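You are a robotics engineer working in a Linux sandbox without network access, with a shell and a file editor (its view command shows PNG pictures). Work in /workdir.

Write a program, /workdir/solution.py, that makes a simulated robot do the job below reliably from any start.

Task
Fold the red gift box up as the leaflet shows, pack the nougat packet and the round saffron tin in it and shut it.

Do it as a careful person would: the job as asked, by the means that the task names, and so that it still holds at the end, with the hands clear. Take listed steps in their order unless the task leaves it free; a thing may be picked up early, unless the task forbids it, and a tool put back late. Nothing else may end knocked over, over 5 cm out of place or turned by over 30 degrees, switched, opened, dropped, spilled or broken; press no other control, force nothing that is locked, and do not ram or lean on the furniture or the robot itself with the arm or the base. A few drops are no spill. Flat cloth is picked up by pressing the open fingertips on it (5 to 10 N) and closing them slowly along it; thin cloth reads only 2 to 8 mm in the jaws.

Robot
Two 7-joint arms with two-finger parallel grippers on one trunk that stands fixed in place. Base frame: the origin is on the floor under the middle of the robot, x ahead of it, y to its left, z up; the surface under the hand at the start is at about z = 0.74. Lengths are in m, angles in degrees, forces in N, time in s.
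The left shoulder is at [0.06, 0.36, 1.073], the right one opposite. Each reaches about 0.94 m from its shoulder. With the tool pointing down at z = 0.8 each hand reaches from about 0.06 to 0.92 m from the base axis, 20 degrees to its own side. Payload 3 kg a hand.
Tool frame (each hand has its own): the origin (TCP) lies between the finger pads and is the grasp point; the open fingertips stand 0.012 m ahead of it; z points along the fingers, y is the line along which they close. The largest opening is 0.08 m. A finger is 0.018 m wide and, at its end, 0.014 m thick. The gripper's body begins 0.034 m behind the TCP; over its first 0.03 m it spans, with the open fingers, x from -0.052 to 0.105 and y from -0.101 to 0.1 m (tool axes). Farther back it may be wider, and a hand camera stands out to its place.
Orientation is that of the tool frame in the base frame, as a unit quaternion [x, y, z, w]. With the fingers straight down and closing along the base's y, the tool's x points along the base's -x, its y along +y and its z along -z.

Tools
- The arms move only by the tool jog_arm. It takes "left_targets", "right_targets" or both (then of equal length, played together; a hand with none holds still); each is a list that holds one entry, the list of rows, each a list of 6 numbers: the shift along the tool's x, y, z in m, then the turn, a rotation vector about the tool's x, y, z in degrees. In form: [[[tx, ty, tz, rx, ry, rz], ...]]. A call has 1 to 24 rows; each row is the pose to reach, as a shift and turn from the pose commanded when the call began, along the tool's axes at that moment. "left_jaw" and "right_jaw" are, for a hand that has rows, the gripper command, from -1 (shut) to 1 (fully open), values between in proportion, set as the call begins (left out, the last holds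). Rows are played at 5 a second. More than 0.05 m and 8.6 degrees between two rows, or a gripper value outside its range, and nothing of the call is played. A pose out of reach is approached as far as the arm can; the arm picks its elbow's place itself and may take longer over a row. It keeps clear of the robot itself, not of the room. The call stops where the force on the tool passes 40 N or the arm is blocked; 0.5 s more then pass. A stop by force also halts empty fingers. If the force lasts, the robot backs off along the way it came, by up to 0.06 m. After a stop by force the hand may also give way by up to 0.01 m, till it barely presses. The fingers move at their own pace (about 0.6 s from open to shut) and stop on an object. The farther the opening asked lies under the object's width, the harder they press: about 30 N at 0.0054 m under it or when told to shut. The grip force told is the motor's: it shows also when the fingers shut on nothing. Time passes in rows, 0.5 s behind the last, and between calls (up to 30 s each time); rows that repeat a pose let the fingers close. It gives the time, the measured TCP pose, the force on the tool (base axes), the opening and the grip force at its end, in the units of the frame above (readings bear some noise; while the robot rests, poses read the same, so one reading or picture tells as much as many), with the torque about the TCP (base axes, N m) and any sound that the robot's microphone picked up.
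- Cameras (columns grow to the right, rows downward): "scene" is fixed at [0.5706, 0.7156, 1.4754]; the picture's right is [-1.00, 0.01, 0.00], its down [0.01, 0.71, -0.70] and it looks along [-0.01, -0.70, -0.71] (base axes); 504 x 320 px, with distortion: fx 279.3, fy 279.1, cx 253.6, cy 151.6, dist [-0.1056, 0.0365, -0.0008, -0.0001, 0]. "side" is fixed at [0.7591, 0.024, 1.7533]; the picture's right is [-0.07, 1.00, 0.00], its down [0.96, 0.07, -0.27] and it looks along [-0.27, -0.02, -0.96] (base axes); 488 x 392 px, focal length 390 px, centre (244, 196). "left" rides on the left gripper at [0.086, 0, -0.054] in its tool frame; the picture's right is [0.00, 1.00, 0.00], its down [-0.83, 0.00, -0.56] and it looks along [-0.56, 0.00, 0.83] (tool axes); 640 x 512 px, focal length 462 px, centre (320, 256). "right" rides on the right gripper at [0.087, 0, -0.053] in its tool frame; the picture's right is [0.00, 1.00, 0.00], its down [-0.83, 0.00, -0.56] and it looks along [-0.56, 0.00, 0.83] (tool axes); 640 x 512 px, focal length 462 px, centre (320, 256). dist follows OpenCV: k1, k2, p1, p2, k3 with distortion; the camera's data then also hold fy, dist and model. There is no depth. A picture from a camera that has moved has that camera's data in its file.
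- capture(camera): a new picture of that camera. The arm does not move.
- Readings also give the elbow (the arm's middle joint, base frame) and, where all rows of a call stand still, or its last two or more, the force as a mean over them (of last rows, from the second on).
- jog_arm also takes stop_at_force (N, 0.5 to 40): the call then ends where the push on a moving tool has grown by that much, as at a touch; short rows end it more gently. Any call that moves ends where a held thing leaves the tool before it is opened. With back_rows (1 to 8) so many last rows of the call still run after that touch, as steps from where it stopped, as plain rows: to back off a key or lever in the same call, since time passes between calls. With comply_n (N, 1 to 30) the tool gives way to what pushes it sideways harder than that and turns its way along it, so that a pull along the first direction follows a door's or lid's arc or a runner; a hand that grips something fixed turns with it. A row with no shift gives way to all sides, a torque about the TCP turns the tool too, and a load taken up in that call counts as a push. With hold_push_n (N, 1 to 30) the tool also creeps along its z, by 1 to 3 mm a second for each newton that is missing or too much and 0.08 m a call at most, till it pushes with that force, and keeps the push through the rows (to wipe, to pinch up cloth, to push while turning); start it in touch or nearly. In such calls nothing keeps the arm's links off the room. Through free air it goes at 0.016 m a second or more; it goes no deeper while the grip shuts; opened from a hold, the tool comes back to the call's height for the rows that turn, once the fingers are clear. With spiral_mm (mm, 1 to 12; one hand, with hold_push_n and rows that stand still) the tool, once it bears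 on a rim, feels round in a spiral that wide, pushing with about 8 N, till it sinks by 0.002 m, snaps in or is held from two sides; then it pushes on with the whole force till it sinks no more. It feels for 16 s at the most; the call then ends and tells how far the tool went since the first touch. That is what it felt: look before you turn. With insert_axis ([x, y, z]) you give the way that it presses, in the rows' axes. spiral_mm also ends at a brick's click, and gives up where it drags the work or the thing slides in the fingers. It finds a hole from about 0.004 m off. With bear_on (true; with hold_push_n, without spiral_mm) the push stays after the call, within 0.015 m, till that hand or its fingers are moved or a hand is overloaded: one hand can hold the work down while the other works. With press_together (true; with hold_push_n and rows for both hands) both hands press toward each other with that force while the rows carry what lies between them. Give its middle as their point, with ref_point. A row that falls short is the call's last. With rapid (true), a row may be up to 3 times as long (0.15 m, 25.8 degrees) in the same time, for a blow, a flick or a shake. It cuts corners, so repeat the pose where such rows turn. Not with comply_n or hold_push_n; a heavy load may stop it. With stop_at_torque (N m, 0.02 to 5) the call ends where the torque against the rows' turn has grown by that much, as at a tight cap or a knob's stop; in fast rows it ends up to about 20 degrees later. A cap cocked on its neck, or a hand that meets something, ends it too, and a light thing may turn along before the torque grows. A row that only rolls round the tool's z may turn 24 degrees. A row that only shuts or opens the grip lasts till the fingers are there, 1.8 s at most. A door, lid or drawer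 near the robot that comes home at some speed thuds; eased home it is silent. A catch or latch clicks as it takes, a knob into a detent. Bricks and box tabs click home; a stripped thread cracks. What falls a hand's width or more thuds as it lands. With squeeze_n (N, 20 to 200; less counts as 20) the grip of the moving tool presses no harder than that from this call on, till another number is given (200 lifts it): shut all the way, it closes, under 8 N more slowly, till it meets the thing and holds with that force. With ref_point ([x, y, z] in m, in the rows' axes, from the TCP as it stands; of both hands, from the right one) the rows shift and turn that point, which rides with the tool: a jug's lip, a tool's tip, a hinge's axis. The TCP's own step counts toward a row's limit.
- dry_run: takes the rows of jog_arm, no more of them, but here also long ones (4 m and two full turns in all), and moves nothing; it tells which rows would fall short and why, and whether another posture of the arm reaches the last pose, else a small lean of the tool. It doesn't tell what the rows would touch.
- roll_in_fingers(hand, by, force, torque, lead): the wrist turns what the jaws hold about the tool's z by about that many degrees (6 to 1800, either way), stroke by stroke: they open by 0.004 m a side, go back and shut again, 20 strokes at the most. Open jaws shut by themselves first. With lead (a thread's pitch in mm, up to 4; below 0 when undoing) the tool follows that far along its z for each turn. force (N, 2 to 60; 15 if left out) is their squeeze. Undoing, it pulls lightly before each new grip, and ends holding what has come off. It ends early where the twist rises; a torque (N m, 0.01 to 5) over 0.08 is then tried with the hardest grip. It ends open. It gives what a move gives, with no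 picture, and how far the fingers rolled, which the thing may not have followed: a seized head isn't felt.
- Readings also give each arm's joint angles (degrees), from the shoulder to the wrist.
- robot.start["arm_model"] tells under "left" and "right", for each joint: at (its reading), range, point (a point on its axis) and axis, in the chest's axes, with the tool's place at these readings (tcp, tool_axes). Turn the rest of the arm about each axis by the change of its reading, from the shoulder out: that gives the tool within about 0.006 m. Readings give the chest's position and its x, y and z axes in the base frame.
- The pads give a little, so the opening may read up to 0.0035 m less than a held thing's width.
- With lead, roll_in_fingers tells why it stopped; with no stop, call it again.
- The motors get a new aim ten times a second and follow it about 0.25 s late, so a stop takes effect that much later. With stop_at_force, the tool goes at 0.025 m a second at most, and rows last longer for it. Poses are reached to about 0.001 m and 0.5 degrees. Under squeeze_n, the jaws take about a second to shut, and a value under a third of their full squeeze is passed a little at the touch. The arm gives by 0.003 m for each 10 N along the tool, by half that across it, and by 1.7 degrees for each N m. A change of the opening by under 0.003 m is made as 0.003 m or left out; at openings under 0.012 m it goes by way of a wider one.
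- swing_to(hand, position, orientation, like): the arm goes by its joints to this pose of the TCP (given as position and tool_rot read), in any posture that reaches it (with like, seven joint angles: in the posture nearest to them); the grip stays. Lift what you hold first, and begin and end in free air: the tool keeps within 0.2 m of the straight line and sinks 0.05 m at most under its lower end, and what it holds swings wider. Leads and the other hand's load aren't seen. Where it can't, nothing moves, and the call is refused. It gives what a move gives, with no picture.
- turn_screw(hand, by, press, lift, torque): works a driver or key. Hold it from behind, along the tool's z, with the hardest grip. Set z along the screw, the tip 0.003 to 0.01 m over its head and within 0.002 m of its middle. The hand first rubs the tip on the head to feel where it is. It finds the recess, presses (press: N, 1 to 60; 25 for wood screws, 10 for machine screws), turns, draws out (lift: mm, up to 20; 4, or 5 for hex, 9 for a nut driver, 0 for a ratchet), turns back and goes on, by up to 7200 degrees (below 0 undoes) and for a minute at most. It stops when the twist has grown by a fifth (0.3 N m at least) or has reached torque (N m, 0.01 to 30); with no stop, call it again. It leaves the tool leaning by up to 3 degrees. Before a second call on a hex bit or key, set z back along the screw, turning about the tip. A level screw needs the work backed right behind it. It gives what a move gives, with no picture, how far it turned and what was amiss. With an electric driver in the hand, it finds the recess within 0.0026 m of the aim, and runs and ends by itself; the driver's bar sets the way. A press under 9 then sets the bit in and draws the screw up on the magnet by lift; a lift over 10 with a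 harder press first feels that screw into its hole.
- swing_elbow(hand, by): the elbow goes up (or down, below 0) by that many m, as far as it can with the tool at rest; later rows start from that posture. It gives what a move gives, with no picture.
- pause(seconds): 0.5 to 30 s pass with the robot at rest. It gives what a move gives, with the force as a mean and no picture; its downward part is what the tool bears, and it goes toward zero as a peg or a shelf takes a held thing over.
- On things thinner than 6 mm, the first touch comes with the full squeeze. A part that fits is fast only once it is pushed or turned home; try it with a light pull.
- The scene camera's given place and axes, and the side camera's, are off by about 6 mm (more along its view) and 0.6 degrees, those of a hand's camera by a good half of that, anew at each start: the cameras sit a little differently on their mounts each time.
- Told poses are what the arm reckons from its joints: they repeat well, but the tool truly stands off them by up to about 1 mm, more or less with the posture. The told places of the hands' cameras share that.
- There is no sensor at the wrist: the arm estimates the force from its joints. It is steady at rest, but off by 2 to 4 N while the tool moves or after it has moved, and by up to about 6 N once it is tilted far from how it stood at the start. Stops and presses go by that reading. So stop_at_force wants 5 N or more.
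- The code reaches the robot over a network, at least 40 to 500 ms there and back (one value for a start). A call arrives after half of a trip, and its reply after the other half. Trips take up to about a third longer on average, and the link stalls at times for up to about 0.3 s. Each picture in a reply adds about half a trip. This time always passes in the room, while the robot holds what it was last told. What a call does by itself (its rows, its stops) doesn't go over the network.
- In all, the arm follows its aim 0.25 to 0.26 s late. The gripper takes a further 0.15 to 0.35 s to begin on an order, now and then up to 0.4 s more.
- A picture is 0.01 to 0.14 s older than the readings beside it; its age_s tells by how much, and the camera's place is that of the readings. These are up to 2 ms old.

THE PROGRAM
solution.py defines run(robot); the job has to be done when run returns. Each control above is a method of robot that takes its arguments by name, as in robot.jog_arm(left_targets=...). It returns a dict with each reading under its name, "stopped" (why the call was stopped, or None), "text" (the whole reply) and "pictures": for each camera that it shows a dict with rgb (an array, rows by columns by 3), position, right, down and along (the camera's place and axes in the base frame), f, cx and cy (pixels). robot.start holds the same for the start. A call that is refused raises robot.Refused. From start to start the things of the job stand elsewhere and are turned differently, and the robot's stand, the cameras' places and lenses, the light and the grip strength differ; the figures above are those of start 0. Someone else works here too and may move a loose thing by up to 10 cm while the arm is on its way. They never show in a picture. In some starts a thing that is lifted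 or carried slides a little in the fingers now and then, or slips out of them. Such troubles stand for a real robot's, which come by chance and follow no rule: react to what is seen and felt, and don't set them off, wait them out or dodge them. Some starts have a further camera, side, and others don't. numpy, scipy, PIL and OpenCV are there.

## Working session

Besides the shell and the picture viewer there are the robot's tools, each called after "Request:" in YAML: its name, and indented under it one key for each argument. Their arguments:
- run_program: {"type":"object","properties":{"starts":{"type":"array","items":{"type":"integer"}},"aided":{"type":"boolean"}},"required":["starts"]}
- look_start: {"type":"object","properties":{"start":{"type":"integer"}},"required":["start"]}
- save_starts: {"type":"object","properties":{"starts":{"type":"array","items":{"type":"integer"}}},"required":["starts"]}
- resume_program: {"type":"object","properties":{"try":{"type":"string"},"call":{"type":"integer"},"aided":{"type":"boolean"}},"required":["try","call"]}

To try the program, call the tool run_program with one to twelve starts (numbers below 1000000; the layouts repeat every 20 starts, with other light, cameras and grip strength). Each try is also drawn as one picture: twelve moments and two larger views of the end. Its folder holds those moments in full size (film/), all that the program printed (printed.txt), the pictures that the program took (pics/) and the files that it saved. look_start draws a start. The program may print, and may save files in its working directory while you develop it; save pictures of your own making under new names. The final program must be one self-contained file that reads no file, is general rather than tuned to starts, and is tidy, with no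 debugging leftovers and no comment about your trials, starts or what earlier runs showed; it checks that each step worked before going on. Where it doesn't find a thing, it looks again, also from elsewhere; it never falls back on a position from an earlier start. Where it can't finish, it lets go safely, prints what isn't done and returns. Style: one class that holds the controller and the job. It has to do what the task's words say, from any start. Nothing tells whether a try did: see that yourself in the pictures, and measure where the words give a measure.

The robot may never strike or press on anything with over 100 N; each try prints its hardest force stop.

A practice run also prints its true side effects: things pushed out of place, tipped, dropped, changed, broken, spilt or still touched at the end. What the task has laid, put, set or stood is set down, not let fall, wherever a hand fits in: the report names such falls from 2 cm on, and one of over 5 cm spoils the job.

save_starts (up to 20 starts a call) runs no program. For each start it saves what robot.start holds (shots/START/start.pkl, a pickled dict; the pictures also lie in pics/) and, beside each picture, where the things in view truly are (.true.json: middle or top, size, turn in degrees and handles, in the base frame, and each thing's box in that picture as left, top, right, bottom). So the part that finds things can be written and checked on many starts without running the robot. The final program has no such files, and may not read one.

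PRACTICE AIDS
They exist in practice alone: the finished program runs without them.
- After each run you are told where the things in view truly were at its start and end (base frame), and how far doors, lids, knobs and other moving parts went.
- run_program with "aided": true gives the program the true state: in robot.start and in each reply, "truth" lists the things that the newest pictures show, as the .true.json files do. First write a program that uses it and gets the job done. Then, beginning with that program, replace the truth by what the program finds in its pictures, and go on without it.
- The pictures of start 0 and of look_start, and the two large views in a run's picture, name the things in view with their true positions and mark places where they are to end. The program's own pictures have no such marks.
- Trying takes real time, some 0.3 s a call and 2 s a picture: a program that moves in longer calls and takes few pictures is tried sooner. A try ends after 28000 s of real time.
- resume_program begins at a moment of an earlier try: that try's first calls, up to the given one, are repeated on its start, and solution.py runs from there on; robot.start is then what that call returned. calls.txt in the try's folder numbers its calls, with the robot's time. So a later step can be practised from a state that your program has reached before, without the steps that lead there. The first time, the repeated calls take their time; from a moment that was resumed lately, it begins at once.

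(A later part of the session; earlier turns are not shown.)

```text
truly, at the end (base frame, m): red gift box middle [0.484, 0.213, 0.741], turned -92.0 degrees; nougat packet middle [0.488, 0.243, 0.752], turned -1.0 degrees; red gift box inside top [0.488, 0.213, 0.742], turned -92.0 degrees; round saffron tin middle [0.48, 0.185, 0.751], turned 71.0 degrees; red gift box left wall top middle [0.487, 0.297, 0.803], turned to 94.5 degrees (shut 90.0, open 0.0); red gift box right wall top middle [0.48, 0.129, 0.803], turned to 91.3 degrees (shut 90.0, open 0.0); red gift box left lid wing middle [0.487, 0.29, 0.778], turned to 92.0 degrees (shut 90.0, open 0.0); red gift box left front ear middle [0.455, 0.298, 0.771], turned to 89.5 degrees (shut 90.0, open 0.0); red gift box left outer wall middle [0.487, 0.299, 0.772], turned to 89.6 degrees (shut 90.0, open 0.0); red gift box left inner wall middle [0.487, 0.294, 0.772], turned to 84.9 degrees (shut 90.0, open 0.0); red gift box lid middle [0.484, 0.213, 0.801], turned to 91.3 degrees (shut 90.0, open 0.0); red gift box right front ear middle [0.449, 0.131, 0.771], turned to 89.5 degrees (shut 90.0, open 0.0); red gift box right lid wing middle [0.48, 0.137, 0.778], turned to 93.9 degrees (shut 90.0, open 0.0); red gift box left back ear middle [0.518, 0.295, 0.77], turned to 89.5 degrees (shut 90.0, open 0.0); red gift box right outer wall middle [0.48, 0.127, 0.772], turned to 89.6 degrees (shut 90.0, open 0.0); red gift box right inner wall middle [0.48, 0.132, 0.772], turned to 88.1 degrees (shut 90.0, open 0.0)
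truly, parts that move: red gift box left wall top turns from 90 (shut) to 0 (open) degrees: 0 at the start, -0.4 to 95.6 on the way, 94.5 at the end; red gift box left inner wall turns from 90 (shut) to 0 (open) degrees: 0 at the start, 0 to 140.9 on the way, 84.9 at the end; red gift box left outer wall turns from 90 (shut) to 0 (open) degrees: -0 at the start, -0.7 to 90.4 on the way, 89.6 at the end; red gift box left front ear turns from 90 (shut) to 0 (open) degrees: -0 at the start, -8.9 to 165.1 on the way, 89.5 at the end; red gift box left back ear turns from 90 (shut) to 0 (open) degrees: 0 at the start, -24.7 to 157.4 on the way, 89.5 at the end; red gift box front wall turns from 90 (shut) to 0 (open) degrees: 0 at the start, 0 to 142.3 on the way, 89.4 at the end; red gift box back wall turns from 90 (shut) to 0 (open) degrees: -0 at the start, -0 to 150.8 on the way, 90.8 at the end; red gift box left lid wing turns from 90 (shut) to 0 (open) degrees: 0 at the start, 0 to 159.8 on the way, 92 at the end
The box is folded, packed and shut.

start 429: the program ran to its end; ended at 844 s after 510 calls; force stops 1, the hardest at 40 N; side effects: none; picture: runs/132_start429/film.png
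truly, at the start (base frame, m): red gift box middle [0.414, 0.266, 0.741], turned -109.0 degrees; nougat packet middle [0.478, -0.16, 0.759], turned -114.0 degrees; red gift box inside top [0.418, 0.265, 0.742], turned -109.0 degrees; round saffron tin middle [0.386, -0.127, 0.758], turned -102.0 degrees; red gift box back wall middle [0.497, 0.237, 0.741], turned to -0.0 degrees (shut 90.0, open 0.0); red gift box left outer wall middle [0.453, 0.377, 0.741], turned to -0.0 degrees (shut 90.0, open 0.0); red gift box left back ear middle [0.531, 0.34, 0.741], turned to 0.0 degrees (shut 90.0, open 0.0); red gift box left wall top middle [0.464, 0.408, 0.741], turned to 0.0 degrees (shut 90.0, open 0.0); red gift box front wall middle [0.333, 0.294, 0.741], turned to 0.0 degrees (shut 90.0, open 0.0); red gift box left front ear middle [0.369, 0.396, 0.741], turned to -0.0 degrees (shut 90.0, open 0.0); red gift box left inner wall middle [0.474, 0.439, 0.741], turned to 0.0 degrees (shut 90.0, open 0.0); red gift box lid middle [0.578, 0.209, 0.741], turned to -0.0 degrees (shut 90.0, open 0.0); red gift box right outer wall middle [0.376, 0.155, 0.741], turned to -0.0 degrees (shut 90.0, open 0.0); red gift box right back ear middle [0.46, 0.136, 0.741], turned to 0.0 degrees (shut 90.0, open 0.0); red gift box left lid wing middle [0.612, 0.304, 0.741], turned to 0.0 degrees (shut 90.0, open 0.0); red gift box right front ear middle [0.298, 0.192, 0.741], turned to -0.0 degrees (shut 90.0, open 0.0)
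truly, at the end (base frame, m): red gift box middle [0.482, 0.212, 0.741], turned -91.0 degrees; nougat packet middle [0.486, 0.243, 0.752], turned 179.0 degrees; red gift box inside top [0.486, 0.212, 0.742], turned -91.0 degrees; round saffron tin middle [0.48, 0.183, 0.751], turned -103.0 degrees; red gift box left wall top middle [0.484, 0.296, 0.803], turned to 88.5 degrees (shut 90.0, open 0.0); red gift box right wall top middle [0.48, 0.129, 0.803], turned to 89.7 degrees (shut 90.0, open 0.0); red gift box left lid wing middle [0.484, 0.289, 0.778], turned to 90.7 degrees (shut 90.0, open 0.0); red gift box left outer wall middle [0.484, 0.298, 0.772], turned to 89.6 degrees (shut 90.0, open 0.0); red gift box left inner wall middle [0.484, 0.293, 0.773], turned to 90.8 degrees (shut 90.0, open 0.0); red gift box left front ear middle [0.452, 0.297, 0.771], turned to 89.6 degrees (shut 90.0, open 0.0); red gift box lid middle [0.482, 0.212, 0.801], turned to 91.5 degrees (shut 90.0, open 0.0); red gift box right front ear middle [0.449, 0.129, 0.771], turned to 89.5 degrees (shut 90.0, open 0.0); red gift box left back ear middle [0.515, 0.295, 0.77], turned to 89.5 degrees (shut 90.0, open 0.0); red gift box right lid wing middle [0.48, 0.136, 0.778], turned to 93.4 degrees (shut 90.0, open 0.0); red gift box right outer wall middle [0.48, 0.126, 0.772], turned to 89.6 degrees (shut 90.0, open 0.0); red gift box right inner wall middle [0.48, 0.131, 0.773], turned to 89.6 degrees (shut 90.0, open 0.0)
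truly, parts that move: red gift box back wall turns from 90 (shut) to 0 (open) degrees: -0 at the start, -0 to 149.9 on the way, 90.7 at the end; red gift box left outer wall turns from 90 (shut) to 0 (open) degrees: -0 at the start, -0.7 to 90.5 on the way, 89.6 at the end; red gift box left back ear turns from 90 (shut) to 0 (open) degrees: 0 at the start, -22.4 to 156.1 on the way, 89.5 at the end; red gift box left wall top turns from 90 (shut) to 0 (open) degrees: 0 at the start, -0.4 to 88.6 on the way, 88.5 at the end; red gift box front wall turns from 90 (shut) to 0 (open) degrees: 0 at the start, 0 to 146 on the way, 89.4 at the end; red gift box left front ear turns from 90 (shut) to 0 (open) degrees: -0 at the start, -18.8 to 166.9 on the way, 89.6 at the end; red gift box left inner wall turns from 90 (shut) to 0 (open) degrees: 0 at the start, 0 to 123.8 on the way, 90.8 at the end; red gift box lid turns from 90 (shut) to 0 (open) degrees: -0 at the start, -23.1 to 91.5 on the way, 91.5 at the end
The box is folded, packed and shut.

start 430: the program ran to its end; ended at 884 s after 487 calls; force stops 0; side effects: none; picture: runs/132_start430/film.png
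truly, at the start (base frame, m): red gift box middle [0.566, 0.224, 0.741], turned -49.0 degrees; nougat packet middle [0.608, -0.235, 0.759], turned -154.0 degrees; red gift box inside top [0.569, 0.227, 0.742], turned -49.0 degrees; round saffron tin middle [0.558, -0.151, 0.758], turned -142.0 degrees; gift board middle [0.585, -0.196, 0.744], turned -150.0 degrees; red gift box back wall middle [0.632, 0.281, 0.741], turned to -0.0 degrees (shut 90.0, open 0.0); red gift box left back ear middle [0.56, 0.362, 0.741], turned to 0.0 degrees (shut 90.0, open 0.0); red gift box lid middle [0.697, 0.337, 0.741], turned to 0.0 degrees (shut 90.0, open 0.0); red gift box left lid wing middle [0.632, 0.414, 0.741], turned to 0.0 degrees (shut 90.0, open 0.0); red gift box left outer wall middle [0.49, 0.313, 0.741], turned to -0.0 degrees (shut 90.0, open 0.0); red gift box left wall top middle [0.468, 0.338, 0.741], turned to 0.0 degrees (shut 90.0, open 0.0); red gift box tuck flap middle [0.759, 0.392, 0.741], turned to -0.0 degrees (shut 90.0, open 0.0); red gift box right back ear middle [0.702, 0.198, 0.741], turned to 0.0 degrees (shut 90.0, open 0.0); red gift box right lid wing middle [0.764, 0.262, 0.741], turned to 0.0 degrees (shut 90.0, open 0.0); red gift box left inner wall middle [0.446, 0.363, 0.741], turned to 0.0 degrees (shut 90.0, open 0.0); red gift box right outer wall middle [0.643, 0.136, 0.741], turned to -0.0 degrees (shut 90.0, open 0.0)
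truly, at the end (base frame, m): red gift box middle [0.48, 0.22, 0.741], turned -95.0 degrees; nougat packet middle [0.488, 0.248, 0.752], turned 175.0 degrees; red gift box inside top [0.484, 0.219, 0.742], turned -95.0 degrees; round saffron tin middle [0.476, 0.189, 0.751], turned -146.0 degrees; red gift box left wall top middle [0.487, 0.303, 0.803], turned to 93.1 degrees (shut 90.0, open 0.0); red gift box right wall top middle [0.473, 0.136, 0.803], turned to 88.4 degrees (shut 90.0, open 0.0); red gift box left lid wing middle [0.486, 0.297, 0.778], turned to 91.0 degrees (shut 90.0, open 0.0); red gift box left front ear middle [0.455, 0.306, 0.771], turned to 89.5 degrees (shut 90.0, open 0.0); red gift box left outer wall middle [0.487, 0.306, 0.772], turned to 89.6 degrees (shut 90.0, open 0.0); red gift box lid middle [0.48, 0.22, 0.801], turned to 91.5 degrees (shut 90.0, open 0.0); red gift box left inner wall middle [0.486, 0.3, 0.772], turned to 86.2 degrees (shut 90.0, open 0.0); red gift box right front ear middle [0.442, 0.139, 0.771], turned to 89.6 degrees (shut 90.0, open 0.0); red gift box left back ear middle [0.517, 0.301, 0.77], turned to 89.5 degrees (shut 90.0, open 0.0); red gift box right lid wing middle [0.474, 0.143, 0.778], turned to 91.1 degrees (shut 90.0, open 0.0); red gift box right outer wall middle [0.473, 0.134, 0.772], turned to 89.6 degrees (shut 90.0, open 0.0); red gift box right inner wall middle [0.473, 0.139, 0.773], turned to 90.9 degrees (shut 90.0, open 0.0)
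truly, parts that move: red gift box back wall turns from 90 (shut) to 0 (open) degrees: -0 at the start, -0 to 150.5 on the way, 90.7 at the end; red gift box left back ear turns from 90 (shut) to 0 (open) degrees: 0 at the start, -24.2 to 156.9 on the way, 89.5 at the end; red gift box lid turns from 90 (shut) to 0 (open) degrees: 0 at the start, -20.8 to 91.5 on the way, 91.5 at the end; red gift box left lid wing turns from 90 (shut) to 0 (open) degrees: 0 at the start, 0 to 159.9 on the way, 91 at the end; red gift box left outer wall turns from 90 (shut) to 0 (open) degrees: -0 at the start, -0.6 to 90.5 on the way, 89.6 at the end; red gift box left wall top turns from 90 (shut) to 0 (open) degrees: 0 at the start, -0.4 to 93.3 on the way, 93.1 at the end; red gift box tuck flap turns from 90 (shut) to 0 (open) degrees: -0 at the start, -34.4 to 123 on the way, 88.1 at the end; red gift box right back ear turns from 90 (shut) to 0 (open) degrees: 0 at the start, -24.2 to 155.6 on the way, 89.5 at the end
The box is folded, packed and shut.

start 500: the program ran to its end; ended at 936 s after 498 calls; force stops 0; side effects: none; picture: runs/132_start500/film.png
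truly, at the start (base frame, m): red gift box middle [0.552, 0.146, 0.741], turned -9.0 degrees; nougat packet middle [0.446, -0.228, 0.759], turned 36.0 degrees; red gift box inside top [0.552, 0.15, 0.742], turned -9.0 degrees; round saffron tin middle [0.508, -0.302, 0.758], turned 48.0 degrees; gift board middle [0.474, -0.263, 0.744], turned 40.0 degrees; red gift box left outer wall middle [0.436, 0.164, 0.741], turned to -0.0 degrees (shut 90.0, open 0.0); red gift box back wall middle [0.565, 0.232, 0.741], turned to -0.0 degrees (shut 90.0, open 0.0); red gift box left back ear middle [0.458, 0.247, 0.741], turned to 0.0 degrees (shut 90.0, open 0.0); red gift box left wall top middle [0.403, 0.169, 0.741], turned to 0.0 degrees (shut 90.0, open 0.0); red gift box front wall middle [0.538, 0.06, 0.741], turned to 0.0 degrees (shut 90.0, open 0.0); red gift box left front ear middle [0.432, 0.078, 0.741], turned to -0.0 degrees (shut 90.0, open 0.0); red gift box left inner wall middle [0.371, 0.174, 0.741], turned to 0.0 degrees (shut 90.0, open 0.0); red gift box right outer wall middle [0.667, 0.128, 0.741], turned to -0.0 degrees (shut 90.0, open 0.0); red gift box lid middle [0.578, 0.317, 0.741], turned to 0.0 degrees (shut 90.0, open 0.0); red gift box right back ear middle [0.672, 0.214, 0.741], turned to 0.0 degrees (shut 90.0, open 0.0); red gift box left lid wing middle [0.479, 0.333, 0.741], turned to 0.0 degrees (shut 90.0, open 0.0)
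truly, at the end (base frame, m): red gift box middle [0.482, 0.22, 0.741], turned -93.0 degrees; nougat packet middle [0.488, 0.248, 0.752], turned -2.0 degrees; red gift box inside top [0.486, 0.22, 0.742], turned -93.0 degrees; round saffron tin middle [0.48, 0.19, 0.751], turned 45.0 degrees; red gift box left wall top middle [0.487, 0.304, 0.803], turned to 92.3 degrees (shut 90.0, open 0.0); red gift box right wall top middle [0.477, 0.136, 0.803], turned to 88.5 degrees (shut 90.0, open 0.0); red gift box left lid wing middle [0.487, 0.296, 0.778], turned to 92.7 degrees (shut 90.0, open 0.0); red gift box left outer wall middle [0.487, 0.306, 0.772], turned to 89.6 degrees (shut 90.0, open 0.0); red gift box left front ear middle [0.456, 0.305, 0.771], turned to 89.5 degrees (shut 90.0, open 0.0); red gift box lid middle [0.482, 0.22, 0.801], turned to 91.3 degrees (shut 90.0, open 0.0); red gift box left inner wall middle [0.487, 0.301, 0.772], turned to 87.0 degrees (shut 90.0, open 0.0); red gift box right front ear middle [0.446, 0.138, 0.771], turned to 89.5 degrees (shut 90.0, open 0.0); red gift box left back ear middle [0.518, 0.302, 0.77], turned to 89.5 degrees (shut 90.0, open 0.0); red gift box right lid wing middle [0.478, 0.143, 0.778], turned to 92.1 degrees (shut 90.0, open 0.0); red gift box right outer wall middle [0.477, 0.134, 0.772], turned to 89.6 degrees (shut 90.0, open 0.0); red gift box right inner wall middle [0.477, 0.139, 0.773], turned to 90.8 degrees (shut 90.0, open 0.0)
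truly, parts that move: red gift box left outer wall turns from 90 (shut) to 0 (open) degrees: -0 at the start, -0.5 to 90.4 on the way, 89.6 at the end; red gift box back wall turns from 90 (shut) to 0 (open) degrees: -0 at the start, -0 to 150.4 on the way, 90.9 at the end; red gift box left back ear turns from 90 (shut) to 0 (open) degrees: 0 at the start, -23.8 to 155.7 on the way, 89.5 at the end; red gift box left wall top turns from 90 (shut) to 0 (open) degrees: 0 at the start, -0.4 to 92.6 on the way, 92.3 at the end; red gift box front wall turns from 90 (shut) to 0 (open) degrees: 0 at the start, 0 to 143.2 on the way, 89.4 at the end; red gift box left front ear turns from 90 (shut) to 0 (open) degrees: -0 at the start, -10.9 to 162.6 on the way, 89.5 at the end; red gift box left inner wall turns from 90 (shut) to 0 (open) degrees: 0 at the start, 0 to 140.1 on the way, 87 at the end; red gift box right outer wall turns from 90 (shut) to 0 (open) degrees: -0 at the start, -4 to 90.4 on the way, 89.6 at the end
The box is folded, packed and shut.

start 503: the program ran to its end; ended at 1008 s after 521 calls; force stops 1, the hardest at 40 N; side effects: none; picture: runs/132_start503/film.png
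truly, at the start (base frame, m): red gift box middle [0.462, 0.219, 0.741], turned -78.0 degrees; nougat packet middle [0.469, -0.075, 0.76], turned -51.0 degrees; red gift box inside top [0.466, 0.22, 0.742], turned -78.0 degrees; round saffron tin middle [0.398, -0.141, 0.759], turned -39.0 degrees; gift board middle [0.436, -0.106, 0.746], turned -47.0 degrees; red gift box right inner wall middle [0.5, 0.04, 0.741], turned to -0.1 degrees (shut 90.0, open 0.0); red gift box right wall top middle [0.494, 0.072, 0.741], turned to -0.2 degrees (shut 90.0, open 0.0); red gift box left back ear middle [0.523, 0.342, 0.741], turned to -0.0 degrees (shut 90.0, open 0.0); red gift box right outer wall middle [0.487, 0.104, 0.741], turned to 0.1 degrees (shut 90.0, open 0.0); red gift box left outer wall middle [0.438, 0.333, 0.741], turned to 0.0 degrees (shut 90.0, open 0.0); red gift box left wall top middle [0.431, 0.366, 0.741], turned to -0.0 degrees (shut 90.0, open 0.0); red gift box back wall middle [0.547, 0.237, 0.741], turned to -0.1 degrees (shut 90.0, open 0.0); red gift box right front ear middle [0.401, 0.095, 0.741], turned to 0.0 degrees (shut 90.0, open 0.0); red gift box left inner wall middle [0.424, 0.398, 0.741], turned to -0.0 degrees (shut 90.0, open 0.0); red gift box left lid wing middle [0.611, 0.354, 0.741], turned to -0.0 degrees (shut 90.0, open 0.0); red gift box right back ear middle [0.568, 0.131, 0.741], turned to -0.0 degrees (shut 90.0, open 0.0)
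truly, at the end (base frame, m): red gift box middle [0.481, 0.219, 0.741], turned -93.0 degrees; nougat packet middle [0.488, 0.247, 0.752], turned -2.0 degrees; red gift box inside top [0.485, 0.219, 0.742], turned -93.0 degrees; round saffron tin middle [0.479, 0.191, 0.751], turned -46.0 degrees; red gift box left wall top middle [0.486, 0.303, 0.803], turned to 93.6 degrees (shut 90.0, open 0.0); red gift box right wall top middle [0.477, 0.136, 0.803], turned to 92.1 degrees (shut 90.0, open 0.0); red gift box left lid wing middle [0.485, 0.296, 0.778], turned to 92.9 degrees (shut 90.0, open 0.0); red gift box left outer wall middle [0.486, 0.305, 0.772], turned to 89.6 degrees (shut 90.0, open 0.0); red gift box left front ear middle [0.454, 0.305, 0.771], turned to 89.5 degrees (shut 90.0, open 0.0); red gift box left inner wall middle [0.485, 0.3, 0.772], turned to 85.7 degrees (shut 90.0, open 0.0); red gift box lid middle [0.482, 0.219, 0.801], turned to 91.5 degrees (shut 90.0, open 0.0); red gift box right front ear middle [0.446, 0.138, 0.771], turned to 89.5 degrees (shut 90.0, open 0.0); red gift box left back ear middle [0.516, 0.301, 0.77], turned to 89.5 degrees (shut 90.0, open 0.0); red gift box right lid wing middle [0.478, 0.144, 0.778], turned to 94.7 degrees (shut 90.0, open 0.0); red gift box right outer wall middle [0.477, 0.134, 0.772], turned to 89.6 degrees (shut 90.0, open 0.0); red gift box right inner wall middle [0.477, 0.139, 0.772], turned to 87.2 degrees (shut 90.0, open 0.0)
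truly, parts that move: red gift box right inner wall turns from 90 (shut) to 0 (open) degrees: -0.1 at the start, -0.1 to 140.5 on the way, 87.2 at the end; red gift box right wall top turns from 90 (shut) to 0 (open) degrees: -0.2 at the start, -0.4 to 93.2 on the way, 92.1 at the end; red gift box left back ear turns from 90 (shut) to 0 (open) degrees: -0 at the start, -24.6 to 156.2 on the way, 89.5 at the end; red gift box right outer wall turns from 90 (shut) to 0 (open) degrees: 0.1 at the start, -0.2 to 90.4 on the way, 89.6 at the end; red gift box left outer wall turns from 90 (shut) to 0 (open) degrees: 0 at the start, -0.6 to 90.5 on the way, 89.6 at the end; red gift box left wall top turns from 90 (shut) to 0 (open) degrees: -0 at the start, -0.5 to 94.7 on the way, 93.6 at the end; red gift box back wall turns from 90 (shut) to 0 (open) degrees: -0.1 at the start, -0.1 to 150.7 on the way, 90.7 at the end; red gift box right front ear turns from 90 (shut) to 0 (open) degrees: 0 at the start, -23.1 to 167.4 on the way, 89.5 at the end
The box is folded, packed and shut.

start 507: the program ran to its end; ended at 841 s after 467 calls; force stops 0; side effects: none; picture: runs/132_start507/film.png
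truly, at the start (base frame, m): red gift box middle [0.511, 0.16, 0.741], turned -30.0 degrees; nougat packet middle [0.658, -0.121, 0.759], turned -120.0 degrees; red gift box inside top [0.513, 0.164, 0.742], turned -30.0 degrees; round saffron tin middle [0.571, -0.079, 0.758], turned -108.0 degrees; gift board middle [0.618, -0.102, 0.744], turned -116.0 degrees; red gift box left lid wing middle [0.511, 0.361, 0.741], turned to 0.0 degrees (shut 90.0, open 0.0); red gift box lid middle [0.597, 0.31, 0.741], turned to 0.0 degrees (shut 90.0, open 0.0); red gift box tuck flap middle [0.639, 0.381, 0.741], turned to -0.0 degrees (shut 90.0, open 0.0); red gift box left back ear middle [0.46, 0.288, 0.741], turned to 0.0 degrees (shut 90.0, open 0.0); red gift box back wall middle [0.554, 0.236, 0.741], turned to -0.0 degrees (shut 90.0, open 0.0); red gift box right lid wing middle [0.685, 0.261, 0.741], turned to 0.0 degrees (shut 90.0, open 0.0); red gift box left outer wall middle [0.41, 0.219, 0.741], turned to -0.0 degrees (shut 90.0, open 0.0); red gift box left wall top middle [0.381, 0.235, 0.741], turned to -0.0 degrees (shut 90.0, open 0.0); red gift box right front ear middle [0.562, 0.032, 0.741], turned to -0.0 degrees (shut 90.0, open 0.0); red gift box right back ear middle [0.647, 0.18, 0.741], turned to 0.0 degrees (shut 90.0, open 0.0); red gift box left inner wall middle [0.352, 0.252, 0.741], turned to -0.0 degrees (shut 90.0, open 0.0)
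truly, at the end (base frame, m): red gift box middle [0.483, 0.219, 0.741], turned -91.0 degrees; nougat packet middle [0.49, 0.247, 0.752], turned 180.0 degrees; red gift box inside top [0.487, 0.219, 0.742], turned -91.0 degrees; round saffron tin middle [0.483, 0.188, 0.751], turned -108.0 degrees; red gift box left wall top middle [0.485, 0.303, 0.803], turned to 90.7 degrees (shut 90.0, open 0.0); red gift box right wall top middle [0.481, 0.135, 0.803], turned to 88.6 degrees (shut 90.0, open 0.0); red gift box left lid wing middle [0.485, 0.295, 0.778], turned to 93.1 degrees (shut 90.0, open 0.0); red gift box left outer wall middle [0.485, 0.305, 0.772], turned to 89.6 degrees (shut 90.0, open 0.0); red gift box lid middle [0.484, 0.219, 0.801], turned to 91.5 degrees (shut 90.0, open 0.0); red gift box left front ear middle [0.454, 0.303, 0.771], turned to 89.5 degrees (shut 90.0, open 0.0); red gift box left inner wall middle [0.485, 0.3, 0.772], turned to 88.7 degrees (shut 90.0, open 0.0); red gift box right front ear middle [0.45, 0.136, 0.771], turned to 89.5 degrees (shut 90.0, open 0.0); red gift box left back ear middle [0.516, 0.302, 0.77], turned to 89.5 degrees (shut 90.0, open 0.0); red gift box right lid wing middle [0.481, 0.142, 0.778], turned to 91.7 degrees (shut 90.0, open 0.0); red gift box right outer wall middle [0.481, 0.133, 0.772], turned to 89.6 degrees (shut 90.0, open 0.0); red gift box right inner wall middle [0.481, 0.138, 0.773], turned to 90.7 degrees (shut 90.0, open 0.0)
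truly, parts that move: red gift box left lid wing turns from 90 (shut) to 0 (open) degrees: 0 at the start, 0 to 161 on the way, 93.1 at the end; red gift box lid turns from 90 (shut) to 0 (open) degrees: 0 at the start, -21.9 to 91.5 on the way, 91.5 at the end; red gift box tuck flap turns from 90 (shut) to 0 (open) degrees: -0 at the start, -36 to 122.8 on the way, 88.1 at the end; red gift box left back ear turns from 90 (shut) to 0 (open) degrees: 0 at the start, -23.4 to 155.9 on the way, 89.5 at the end; red gift box back wall turns from 90 (shut) to 0 (open) degrees: -0 at the start, -0 to 150.3 on the way, 90.7 at the end; red gift box right lid wing turns from 90 (shut) to 0 (open) degrees: 0 at the start, 0 to 159.2 on the way, 91.7 at the end; red gift box left outer wall turns from 90 (shut) to 0 (open) degrees: -0 at the start, -0.6 to 90.5 on the way, 89.6 at the end; red gift box left wall top turns from 90 (shut) to 0 (open) degrees: -0 at the start, -0.4 to 91.1 on the way, 90.7 at the end
The box is folded, packed and shut.

start 511: the program ran to its end; ended at 1046 s after 531 calls; force stops 2, the hardest at 40 N; side effects: none; picture: runs/132_start511/film.png
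truly, at the start (base frame, m): red gift box middle [0.454, 0.089, 0.741], turned -99.0 degrees; nougat packet middle [0.375, -0.197, 0.759], turned 15.0 degrees; red gift box inside top [0.458, 0.089, 0.742], turned -99.0 degrees; round saffron tin middle [0.407, -0.289, 0.758], turned 27.0 degrees; gift board middle [0.39, -0.24, 0.744], turned 19.0 degrees; red gift box right inner wall middle [0.426, -0.092, 0.741], turned to 0.0 degrees (shut 90.0, open 0.0); red gift box left back ear middle [0.555, 0.183, 0.741], turned to 0.0 degrees (shut 90.0, open 0.0); red gift box back wall middle [0.54, 0.076, 0.741], turned to -0.0 degrees (shut 90.0, open 0.0); red gift box right back ear middle [0.522, -0.031, 0.741], turned to 0.0 degrees (shut 90.0, open 0.0); red gift box right lid wing middle [0.611, -0.037, 0.741], turned to 0.0 degrees (shut 90.0, open 0.0); red gift box right wall top middle [0.431, -0.059, 0.741], turned to 0.0 degrees (shut 90.0, open 0.0); red gift box left outer wall middle [0.472, 0.205, 0.741], turned to -0.0 degrees (shut 90.0, open 0.0); red gift box left lid wing middle [0.642, 0.162, 0.741], turned to 0.0 degrees (shut 90.0, open 0.0); red gift box lid middle [0.625, 0.062, 0.741], turned to 0.0 degrees (shut 90.0, open 0.0); red gift box left wall top middle [0.477, 0.238, 0.741], turned to 0.0 degrees (shut 90.0, open 0.0); red gift box right outer wall middle [0.436, -0.026, 0.741], turned to -0.0 degrees (shut 90.0, open 0.0)
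truly, at the end (base frame, m): red gift box middle [0.483, 0.211, 0.741], turned -91.0 degrees; nougat packet middle [0.487, 0.243, 0.752], turned -1.0 degrees; red gift box inside top [0.487, 0.211, 0.742], turned -91.0 degrees; round saffron tin middle [0.482, 0.183, 0.751], turned 26.0 degrees; red gift box left wall top middle [0.484, 0.294, 0.803], turned to 96.4 degrees (shut 90.0, open 0.0); red gift box right wall top middle [0.482, 0.127, 0.803], turned to 90.9 degrees (shut 90.0, open 0.0); red gift box left lid wing middle [0.483, 0.287, 0.778], turned to 92.4 degrees (shut 90.0, open 0.0); red gift box left outer wall middle [0.484, 0.297, 0.772], turned to 89.6 degrees (shut 90.0, open 0.0); red gift box left front ear middle [0.452, 0.295, 0.771], turned to 89.5 degrees (shut 90.0, open 0.0); red gift box left inner wall middle [0.484, 0.291, 0.772], turned to 82.9 degrees (shut 90.0, open 0.0); red gift box lid middle [0.483, 0.211, 0.801], turned to 91.3 degrees (shut 90.0, open 0.0); red gift box right front ear middle [0.45, 0.127, 0.771], turned to 89.5 degrees (shut 90.0, open 0.0); red gift box right lid wing middle [0.482, 0.134, 0.778], turned to 91.4 degrees (shut 90.0, open 0.0); red gift box left back ear middle [0.514, 0.294, 0.77], turned to 89.5 degrees (shut 90.0, open 0.0); red gift box right outer wall middle [0.482, 0.125, 0.772], turned to 89.6 degrees (shut 90.0, open 0.0); red gift box right inner wall middle [0.482, 0.13, 0.772], turned to 88.5 degrees (shut 90.0, open 0.0)
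truly, parts that move: red gift box right inner wall turns from 90 (shut) to 0 (open) degrees: 0 at the start, 0 to 140.9 on the way, 88.5 at the end; red gift box left back ear turns from 90 (shut) to 0 (open) degrees: 0 at the start, -23.6 to 154.5 on the way, 89.5 at the end; red gift box back wall turns from 90 (shut) to 0 (open) degrees: -0 at the start, -0 to 150.4 on the way, 90.9 at the end; red gift box right back ear turns from 90 (shut) to 0 (open) degrees: 0 at the start, -23.6 to 155.8 on the way, 89.5 at the end; red gift box right lid wing turns from 90 (shut) to 0 (open) degrees: 0 at the start, 0 to 161.5 on the way, 91.4 at the end; red gift box right wall top turns from 90 (shut) to 0 (open) degrees: 0 at the start, -0.4 to 91.9 on the way, 90.9 at the end; red gift box left outer wall turns from 90 (shut) to 0 (open) degrees: -0 at the start, -0.7 to 90.4 on the way, 89.6 at the end; red gift box left lid wing turns from 90 (shut) to 0 (open) degrees: 0 at the start, 0 to 160.5 on the way, 92.4 at the end
The box is folded, packed and shut.

start 515: the program ran to its end; ended at 957 s after 502 calls; force stops 1, the hardest at 40 N; side effects: none; picture: runs/132_start515/film.png
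truly, at the start (base frame, m): red gift box middle [0.44, 0.193, 0.741], turned -81.0 degrees; nougat packet middle [0.409, -0.1, 0.759], turned -32.0 degrees; red gift box inside top [0.444, 0.193, 0.742], turned -81.0 degrees; round saffron tin middle [0.364, -0.186, 0.758], turned -20.0 degrees; gift board middle [0.388, -0.14, 0.744], turned -28.0 degrees; red gift box right inner wall middle [0.467, 0.012, 0.741], turned to 0.0 degrees (shut 90.0, open 0.0); red gift box right wall top middle [0.463, 0.044, 0.741], turned to 0.0 degrees (shut 90.0, open 0.0); red gift box back wall middle [0.526, 0.206, 0.741], turned to -0.0 degrees (shut 90.0, open 0.0); red gift box left outer wall middle [0.423, 0.309, 0.741], turned to -0.0 degrees (shut 90.0, open 0.0); red gift box left back ear middle [0.508, 0.313, 0.741], turned to 0.0 degrees (shut 90.0, open 0.0); red gift box left wall top middle [0.418, 0.341, 0.741], turned to 0.0 degrees (shut 90.0, open 0.0); red gift box right outer wall middle [0.458, 0.077, 0.741], turned to -0.0 degrees (shut 90.0, open 0.0); red gift box front wall middle [0.354, 0.18, 0.741], turned to 0.0 degrees (shut 90.0, open 0.0); red gift box right back ear middle [0.541, 0.099, 0.741], turned to 0.0 degrees (shut 90.0, open 0.0); red gift box left front ear middle [0.34, 0.287, 0.741], turned to -0.0 degrees (shut 90.0, open 0.0); red gift box left inner wall middle [0.413, 0.374, 0.741], turned to 0.0 degrees (shut 90.0, open 0.0)
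truly, at the end (base frame, m): red gift box middle [0.486, 0.215, 0.741], turned -91.0 degrees; nougat packet middle [0.489, 0.246, 0.752], turned 0.0 degrees; red gift box inside top [0.49, 0.215, 0.742], turned -91.0 degrees; round saffron tin middle [0.483, 0.187, 0.751], turned -21.0 degrees; red gift box left wall top middle [0.488, 0.299, 0.803], turned to 93.5 degrees (shut 90.0, open 0.0); red gift box right wall top middle [0.484, 0.132, 0.803], turned to 89.7 degrees (shut 90.0, open 0.0); red gift box left lid wing middle [0.488, 0.291, 0.778], turned to 94.1 degrees (shut 90.0, open 0.0); red gift box left front ear middle [0.456, 0.3, 0.771], turned to 89.5 degrees (shut 90.0, open 0.0); red gift box left outer wall middle [0.488, 0.301, 0.772], turned to 89.6 degrees (shut 90.0, open 0.0); red gift box left inner wall middle [0.488, 0.296, 0.772], turned to 85.9 degrees (shut 90.0, open 0.0); red gift box lid middle [0.486, 0.215, 0.801], turned to 91.5 degrees (shut 90.0, open 0.0); red gift box right front ear middle [0.453, 0.132, 0.771], turned to 89.5 degrees (shut 90.0, open 0.0); red gift box left back ear middle [0.519, 0.298, 0.77], turned to 89.5 degrees (shut 90.0, open 0.0); red gift box right lid wing middle [0.484, 0.139, 0.778], turned to 91.8 degrees (shut 90.0, open 0.0); red gift box right outer wall middle [0.484, 0.129, 0.772], turned to 89.6 degrees (shut 90.0, open 0.0); red gift box right inner wall middle [0.484, 0.134, 0.773], turned to 89.6 degrees (shut 90.0, open 0.0)
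truly, parts that move: red gift box right inner wall turns from 90 (shut) to 0 (open) degrees: 0 at the start, 0 to 141.3 on the way, 89.6 at the end; red gift box right wall top turns from 90 (shut) to 0 (open) degrees: 0 at the start, -0.4 to 90.8 on the way, 89.7 at the end; red gift box back wall turns from 90 (shut) to 0 (open) degrees: -0 at the start, -0 to 150.4 on the way, 90.7 at the end; red gift box left outer wall turns from 90 (shut) to 0 (open) degrees: -0 at the start, -0.6 to 90.4 on the way, 89.6 at the end; red gift box left back ear turns from 90 (shut) to 0 (open) degrees: 0 at the start, -23.8 to 155 on the way, 89.5 at the end; red gift box left wall top turns from 90 (shut) to 0 (open) degrees: 0 at the start, -0.4 to 94.6 on the way, 93.5 at the end; red gift box right outer wall turns from 90 (shut) to 0 (open) degrees: -0 at the start, -1.9 to 90.5 on the way, 89.6 at the end; red gift box front wall turns from 90 (shut) to 0 (open) degrees: 0 at the start, 0 to 146 on the way, 89.4 at the end
The box is folded, packed and shut.

start 517: the program ran to its end; ended at 1032 s after 563 calls; force stops 0; side effects: none; picture: runs/132_start517/film.png
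truly, at the start (base frame, m): red gift box middle [0.436, 0.295, 0.741], turned -136.0 degrees; nougat packet middle [0.452, -0.044, 0.759], turned 30.0 degrees; red gift box inside top [0.439, 0.292, 0.742], turned -136.0 degrees; round saffron tin middle [0.506, -0.124, 0.758], turned 42.0 degrees; gift board middle [0.477, -0.081, 0.744], turned 34.0 degrees; red gift box front wall middle [0.376, 0.358, 0.741], turned to 0.0 degrees (shut 90.0, open 0.0); red gift box left front ear middle [0.455, 0.432, 0.741], turned to -0.0 degrees (shut 90.0, open 0.0); red gift box left outer wall middle [0.521, 0.376, 0.741], turned to -0.0 degrees (shut 90.0, open 0.0); red gift box right front ear middle [0.299, 0.282, 0.741], turned to -0.0 degrees (shut 90.0, open 0.0); red gift box left wall top middle [0.545, 0.399, 0.741], turned to 0.0 degrees (shut 90.0, open 0.0); red gift box left inner wall middle [0.569, 0.422, 0.741], turned to 0.0 degrees (shut 90.0, open 0.0); red gift box right outer wall middle [0.352, 0.214, 0.741], turned to -0.0 degrees (shut 90.0, open 0.0); red gift box right lid wing middle [0.484, 0.1, 0.741], turned to 0.0 degrees (shut 90.0, open 0.0); red gift box tuck flap middle [0.614, 0.111, 0.741], turned to -0.0 degrees (shut 90.0, open 0.0); red gift box back wall middle [0.497, 0.232, 0.741], turned to -0.0 degrees (shut 90.0, open 0.0); red gift box left back ear middle [0.574, 0.308, 0.741], turned to 0.0 degrees (shut 90.0, open 0.0)
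truly, at the end (base frame, m): red gift box middle [0.482, 0.21, 0.741], turned -93.0 degrees; nougat packet middle [0.488, 0.24, 0.752], turned -3.0 degrees; red gift box inside top [0.486, 0.21, 0.742], turned -93.0 degrees; round saffron tin middle [0.477, 0.183, 0.751], turned 38.0 degrees; red gift box left wall top middle [0.487, 0.294, 0.803], turned to 88.9 degrees (shut 90.0, open 0.0); red gift box right wall top middle [0.477, 0.127, 0.803], turned to 88.7 degrees (shut 90.0, open 0.0); red gift box left lid wing middle [0.487, 0.287, 0.778], turned to 92.0 degrees (shut 90.0, open 0.0); red gift box left front ear middle [0.455, 0.296, 0.771], turned to 89.5 degrees (shut 90.0, open 0.0); red gift box left outer wall middle [0.487, 0.296, 0.772], turned to 89.6 degrees (shut 90.0, open 0.0); red gift box left inner wall middle [0.487, 0.291, 0.773], turned to 90.5 degrees (shut 90.0, open 0.0); red gift box lid middle [0.482, 0.21, 0.801], turned to 91.5 degrees (shut 90.0, open 0.0); red gift box right front ear middle [0.446, 0.129, 0.771], turned to 89.5 degrees (shut 90.0, open 0.0); red gift box left back ear middle [0.518, 0.292, 0.77], turned to 89.5 degrees (shut 90.0, open 0.0); red gift box right lid wing middle [0.478, 0.134, 0.778], turned to 92.0 degrees (shut 90.0, open 0.0); red gift box right outer wall middle [0.477, 0.125, 0.772], turned to 89.6 degrees (shut 90.0, open 0.0); red gift box right inner wall middle [0.477, 0.13, 0.773], turned to 90.7 degrees (shut 90.0, open 0.0)
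truly, parts that move: red gift box front wall turns from 90 (shut) to 0 (open) degrees: 0 at the start, 0 to 146.6 on the way, 89.4 at the end; red gift box left front ear turns from 90 (shut) to 0 (open) degrees: -0 at the start, -20.5 to 159.8 on the way, 89.5 at the end; red gift box left outer wall turns from 90 (shut) to 0 (open) degrees: -0 at the start, -0.5 to 90.5 on the way, 89.6 at the end; red gift box right front ear turns from 90 (shut) to 0 (open) degrees: -0 at the start, -20.5 to 169.3 on the way, 89.5 at the end; red gift box left wall top turns from 90 (shut) to 0 (open) degrees: 0 at the start, -0.4 to 89.1 on the way, 88.9 at the end; red gift box left inner wall turns from 90 (shut) to 0 (open) degrees: 0 at the start, 0 to 140.5 on the way, 90.5 at the end; red gift box right outer wall turns from 90 (shut) to 0 (open) degrees: -0 at the start, -4.4 to 90.5 on the way, 89.6 at the end; red gift box right lid wing turns from 90 (shut) to 0 (open) degrees: 0 at the start, 0 to 170.7 on the way, 92 at the end
The box is folded, packed and shut.

start 519: the program ran to its end; ended at 917 s after 536 calls; force stops 1, the hardest at 40 N; side effects: none; picture: runs/132_start519/film.png
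truly, at the start (base frame, m): red gift box middle [0.524, 0.275, 0.741], turned 10.0 degrees; nougat packet middle [0.437, -0.084, 0.759], turned 52.0 degrees; red gift box inside top [0.523, 0.279, 0.742], turned 10.0 degrees; round saffron tin middle [0.518, -0.139, 0.758], turned 64.0 degrees; red gift box back wall middle [0.509, 0.361, 0.741], turned to -0.0 degrees (shut 90.0, open 0.0); red gift box right back ear middle [0.616, 0.378, 0.741], turned to 0.0 degrees (shut 90.0, open 0.0); red gift box lid middle [0.494, 0.445, 0.741], turned to 0.0 degrees (shut 90.0, open 0.0); red gift box right lid wing middle [0.593, 0.464, 0.741], turned to 0.0 degrees (shut 90.0, open 0.0); red gift box right outer wall middle [0.639, 0.295, 0.741], turned to -0.0 degrees (shut 90.0, open 0.0); red gift box left back ear middle [0.403, 0.341, 0.741], turned to 0.0 degrees (shut 90.0, open 0.0); red gift box left lid wing middle [0.395, 0.429, 0.741], turned to 0.0 degrees (shut 90.0, open 0.0); red gift box right wall top middle [0.672, 0.301, 0.741], turned to 0.0 degrees (shut 90.0, open 0.0); red gift box tuck flap middle [0.48, 0.527, 0.741], turned to -0.0 degrees (shut 90.0, open 0.0); red gift box left outer wall middle [0.408, 0.255, 0.741], turned to -0.0 degrees (shut 90.0, open 0.0); red gift box front wall middle [0.538, 0.19, 0.741], turned to 0.0 degrees (shut 90.0, open 0.0); red gift box right inner wall middle [0.704, 0.306, 0.741], turned to 0.0 degrees (shut 90.0, open 0.0)
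truly, at the end (base frame, m): red gift box middle [0.486, 0.22, 0.741], turned -89.0 degrees; nougat packet middle [0.489, 0.252, 0.752], turned 2.0 degrees; red gift box inside top [0.49, 0.22, 0.742], turned -89.0 degrees; round saffron tin middle [0.485, 0.191, 0.751], turned 64.0 degrees; red gift box left wall top middle [0.485, 0.303, 0.803], turned to 89.1 degrees (shut 90.0, open 0.0); red gift box right wall top middle [0.488, 0.136, 0.803], turned to 89.6 degrees (shut 90.0, open 0.0); red gift box left lid wing middle [0.485, 0.297, 0.778], turned to 91.2 degrees (shut 90.0, open 0.0); red gift box left front ear middle [0.453, 0.302, 0.771], turned to 89.5 degrees (shut 90.0, open 0.0); red gift box left outer wall middle [0.484, 0.306, 0.772], turned to 89.6 degrees (shut 90.0, open 0.0); red gift box left inner wall middle [0.485, 0.3, 0.773], turned to 90.2 degrees (shut 90.0, open 0.0); red gift box lid middle [0.487, 0.22, 0.801], turned to 91.3 degrees (shut 90.0, open 0.0); red gift box right front ear middle [0.457, 0.135, 0.771], turned to 89.5 degrees (shut 90.0, open 0.0); red gift box left back ear middle [0.515, 0.304, 0.77], turned to 89.5 degrees (shut 90.0, open 0.0); red gift box right lid wing middle [0.488, 0.144, 0.778], turned to 95.5 degrees (shut 90.0, open 0.0); red gift box right outer wall middle [0.488, 0.134, 0.772], turned to 89.6 degrees (shut 90.0, open 0.0); red gift box right inner wall middle [0.488, 0.139, 0.773], turned to 89.7 degrees (shut 90.0, open 0.0)
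truly, parts that move: red gift box back wall turns from 90 (shut) to 0 (open) degrees: -0 at the start, -0 to 150.3 on the way, 90.9 at the end; red gift box right back ear turns from 90 (shut) to 0 (open) degrees: 0 at the start, -23.4 to 155.9 on the way, 89.5 at the end; red gift box lid turns from 90 (shut) to 0 (open) degrees: 0 at the start, -19.5 to 91.5 on the way, 91.3 at the end; red gift box right lid wing turns from 90 (shut) to 0 (open) degrees: 0 at the start, 0 to 162.3 on the way, 95.5 at the end; red gift box right outer wall turns from 90 (shut) to 0 (open) degrees: -0 at the start, -4.3 to 90.5 on the way, 89.6 at the end; red gift box left back ear turns from 90 (shut) to 0 (open) degrees: 0 at the start, -23.4 to 155.4 on the way, 89.5 at the end; red gift box left lid wing turns from 90 (shut) to 0 (open) degrees: 0 at the start, 0 to 160.7 on the way, 91.2 at the end; red gift box right wall top turns from 90 (shut) to 0 (open) degrees: 0 at the start, -0.4 to 90.7 on the way, 89.6 at the end
The box is folded, packed and shut.
```

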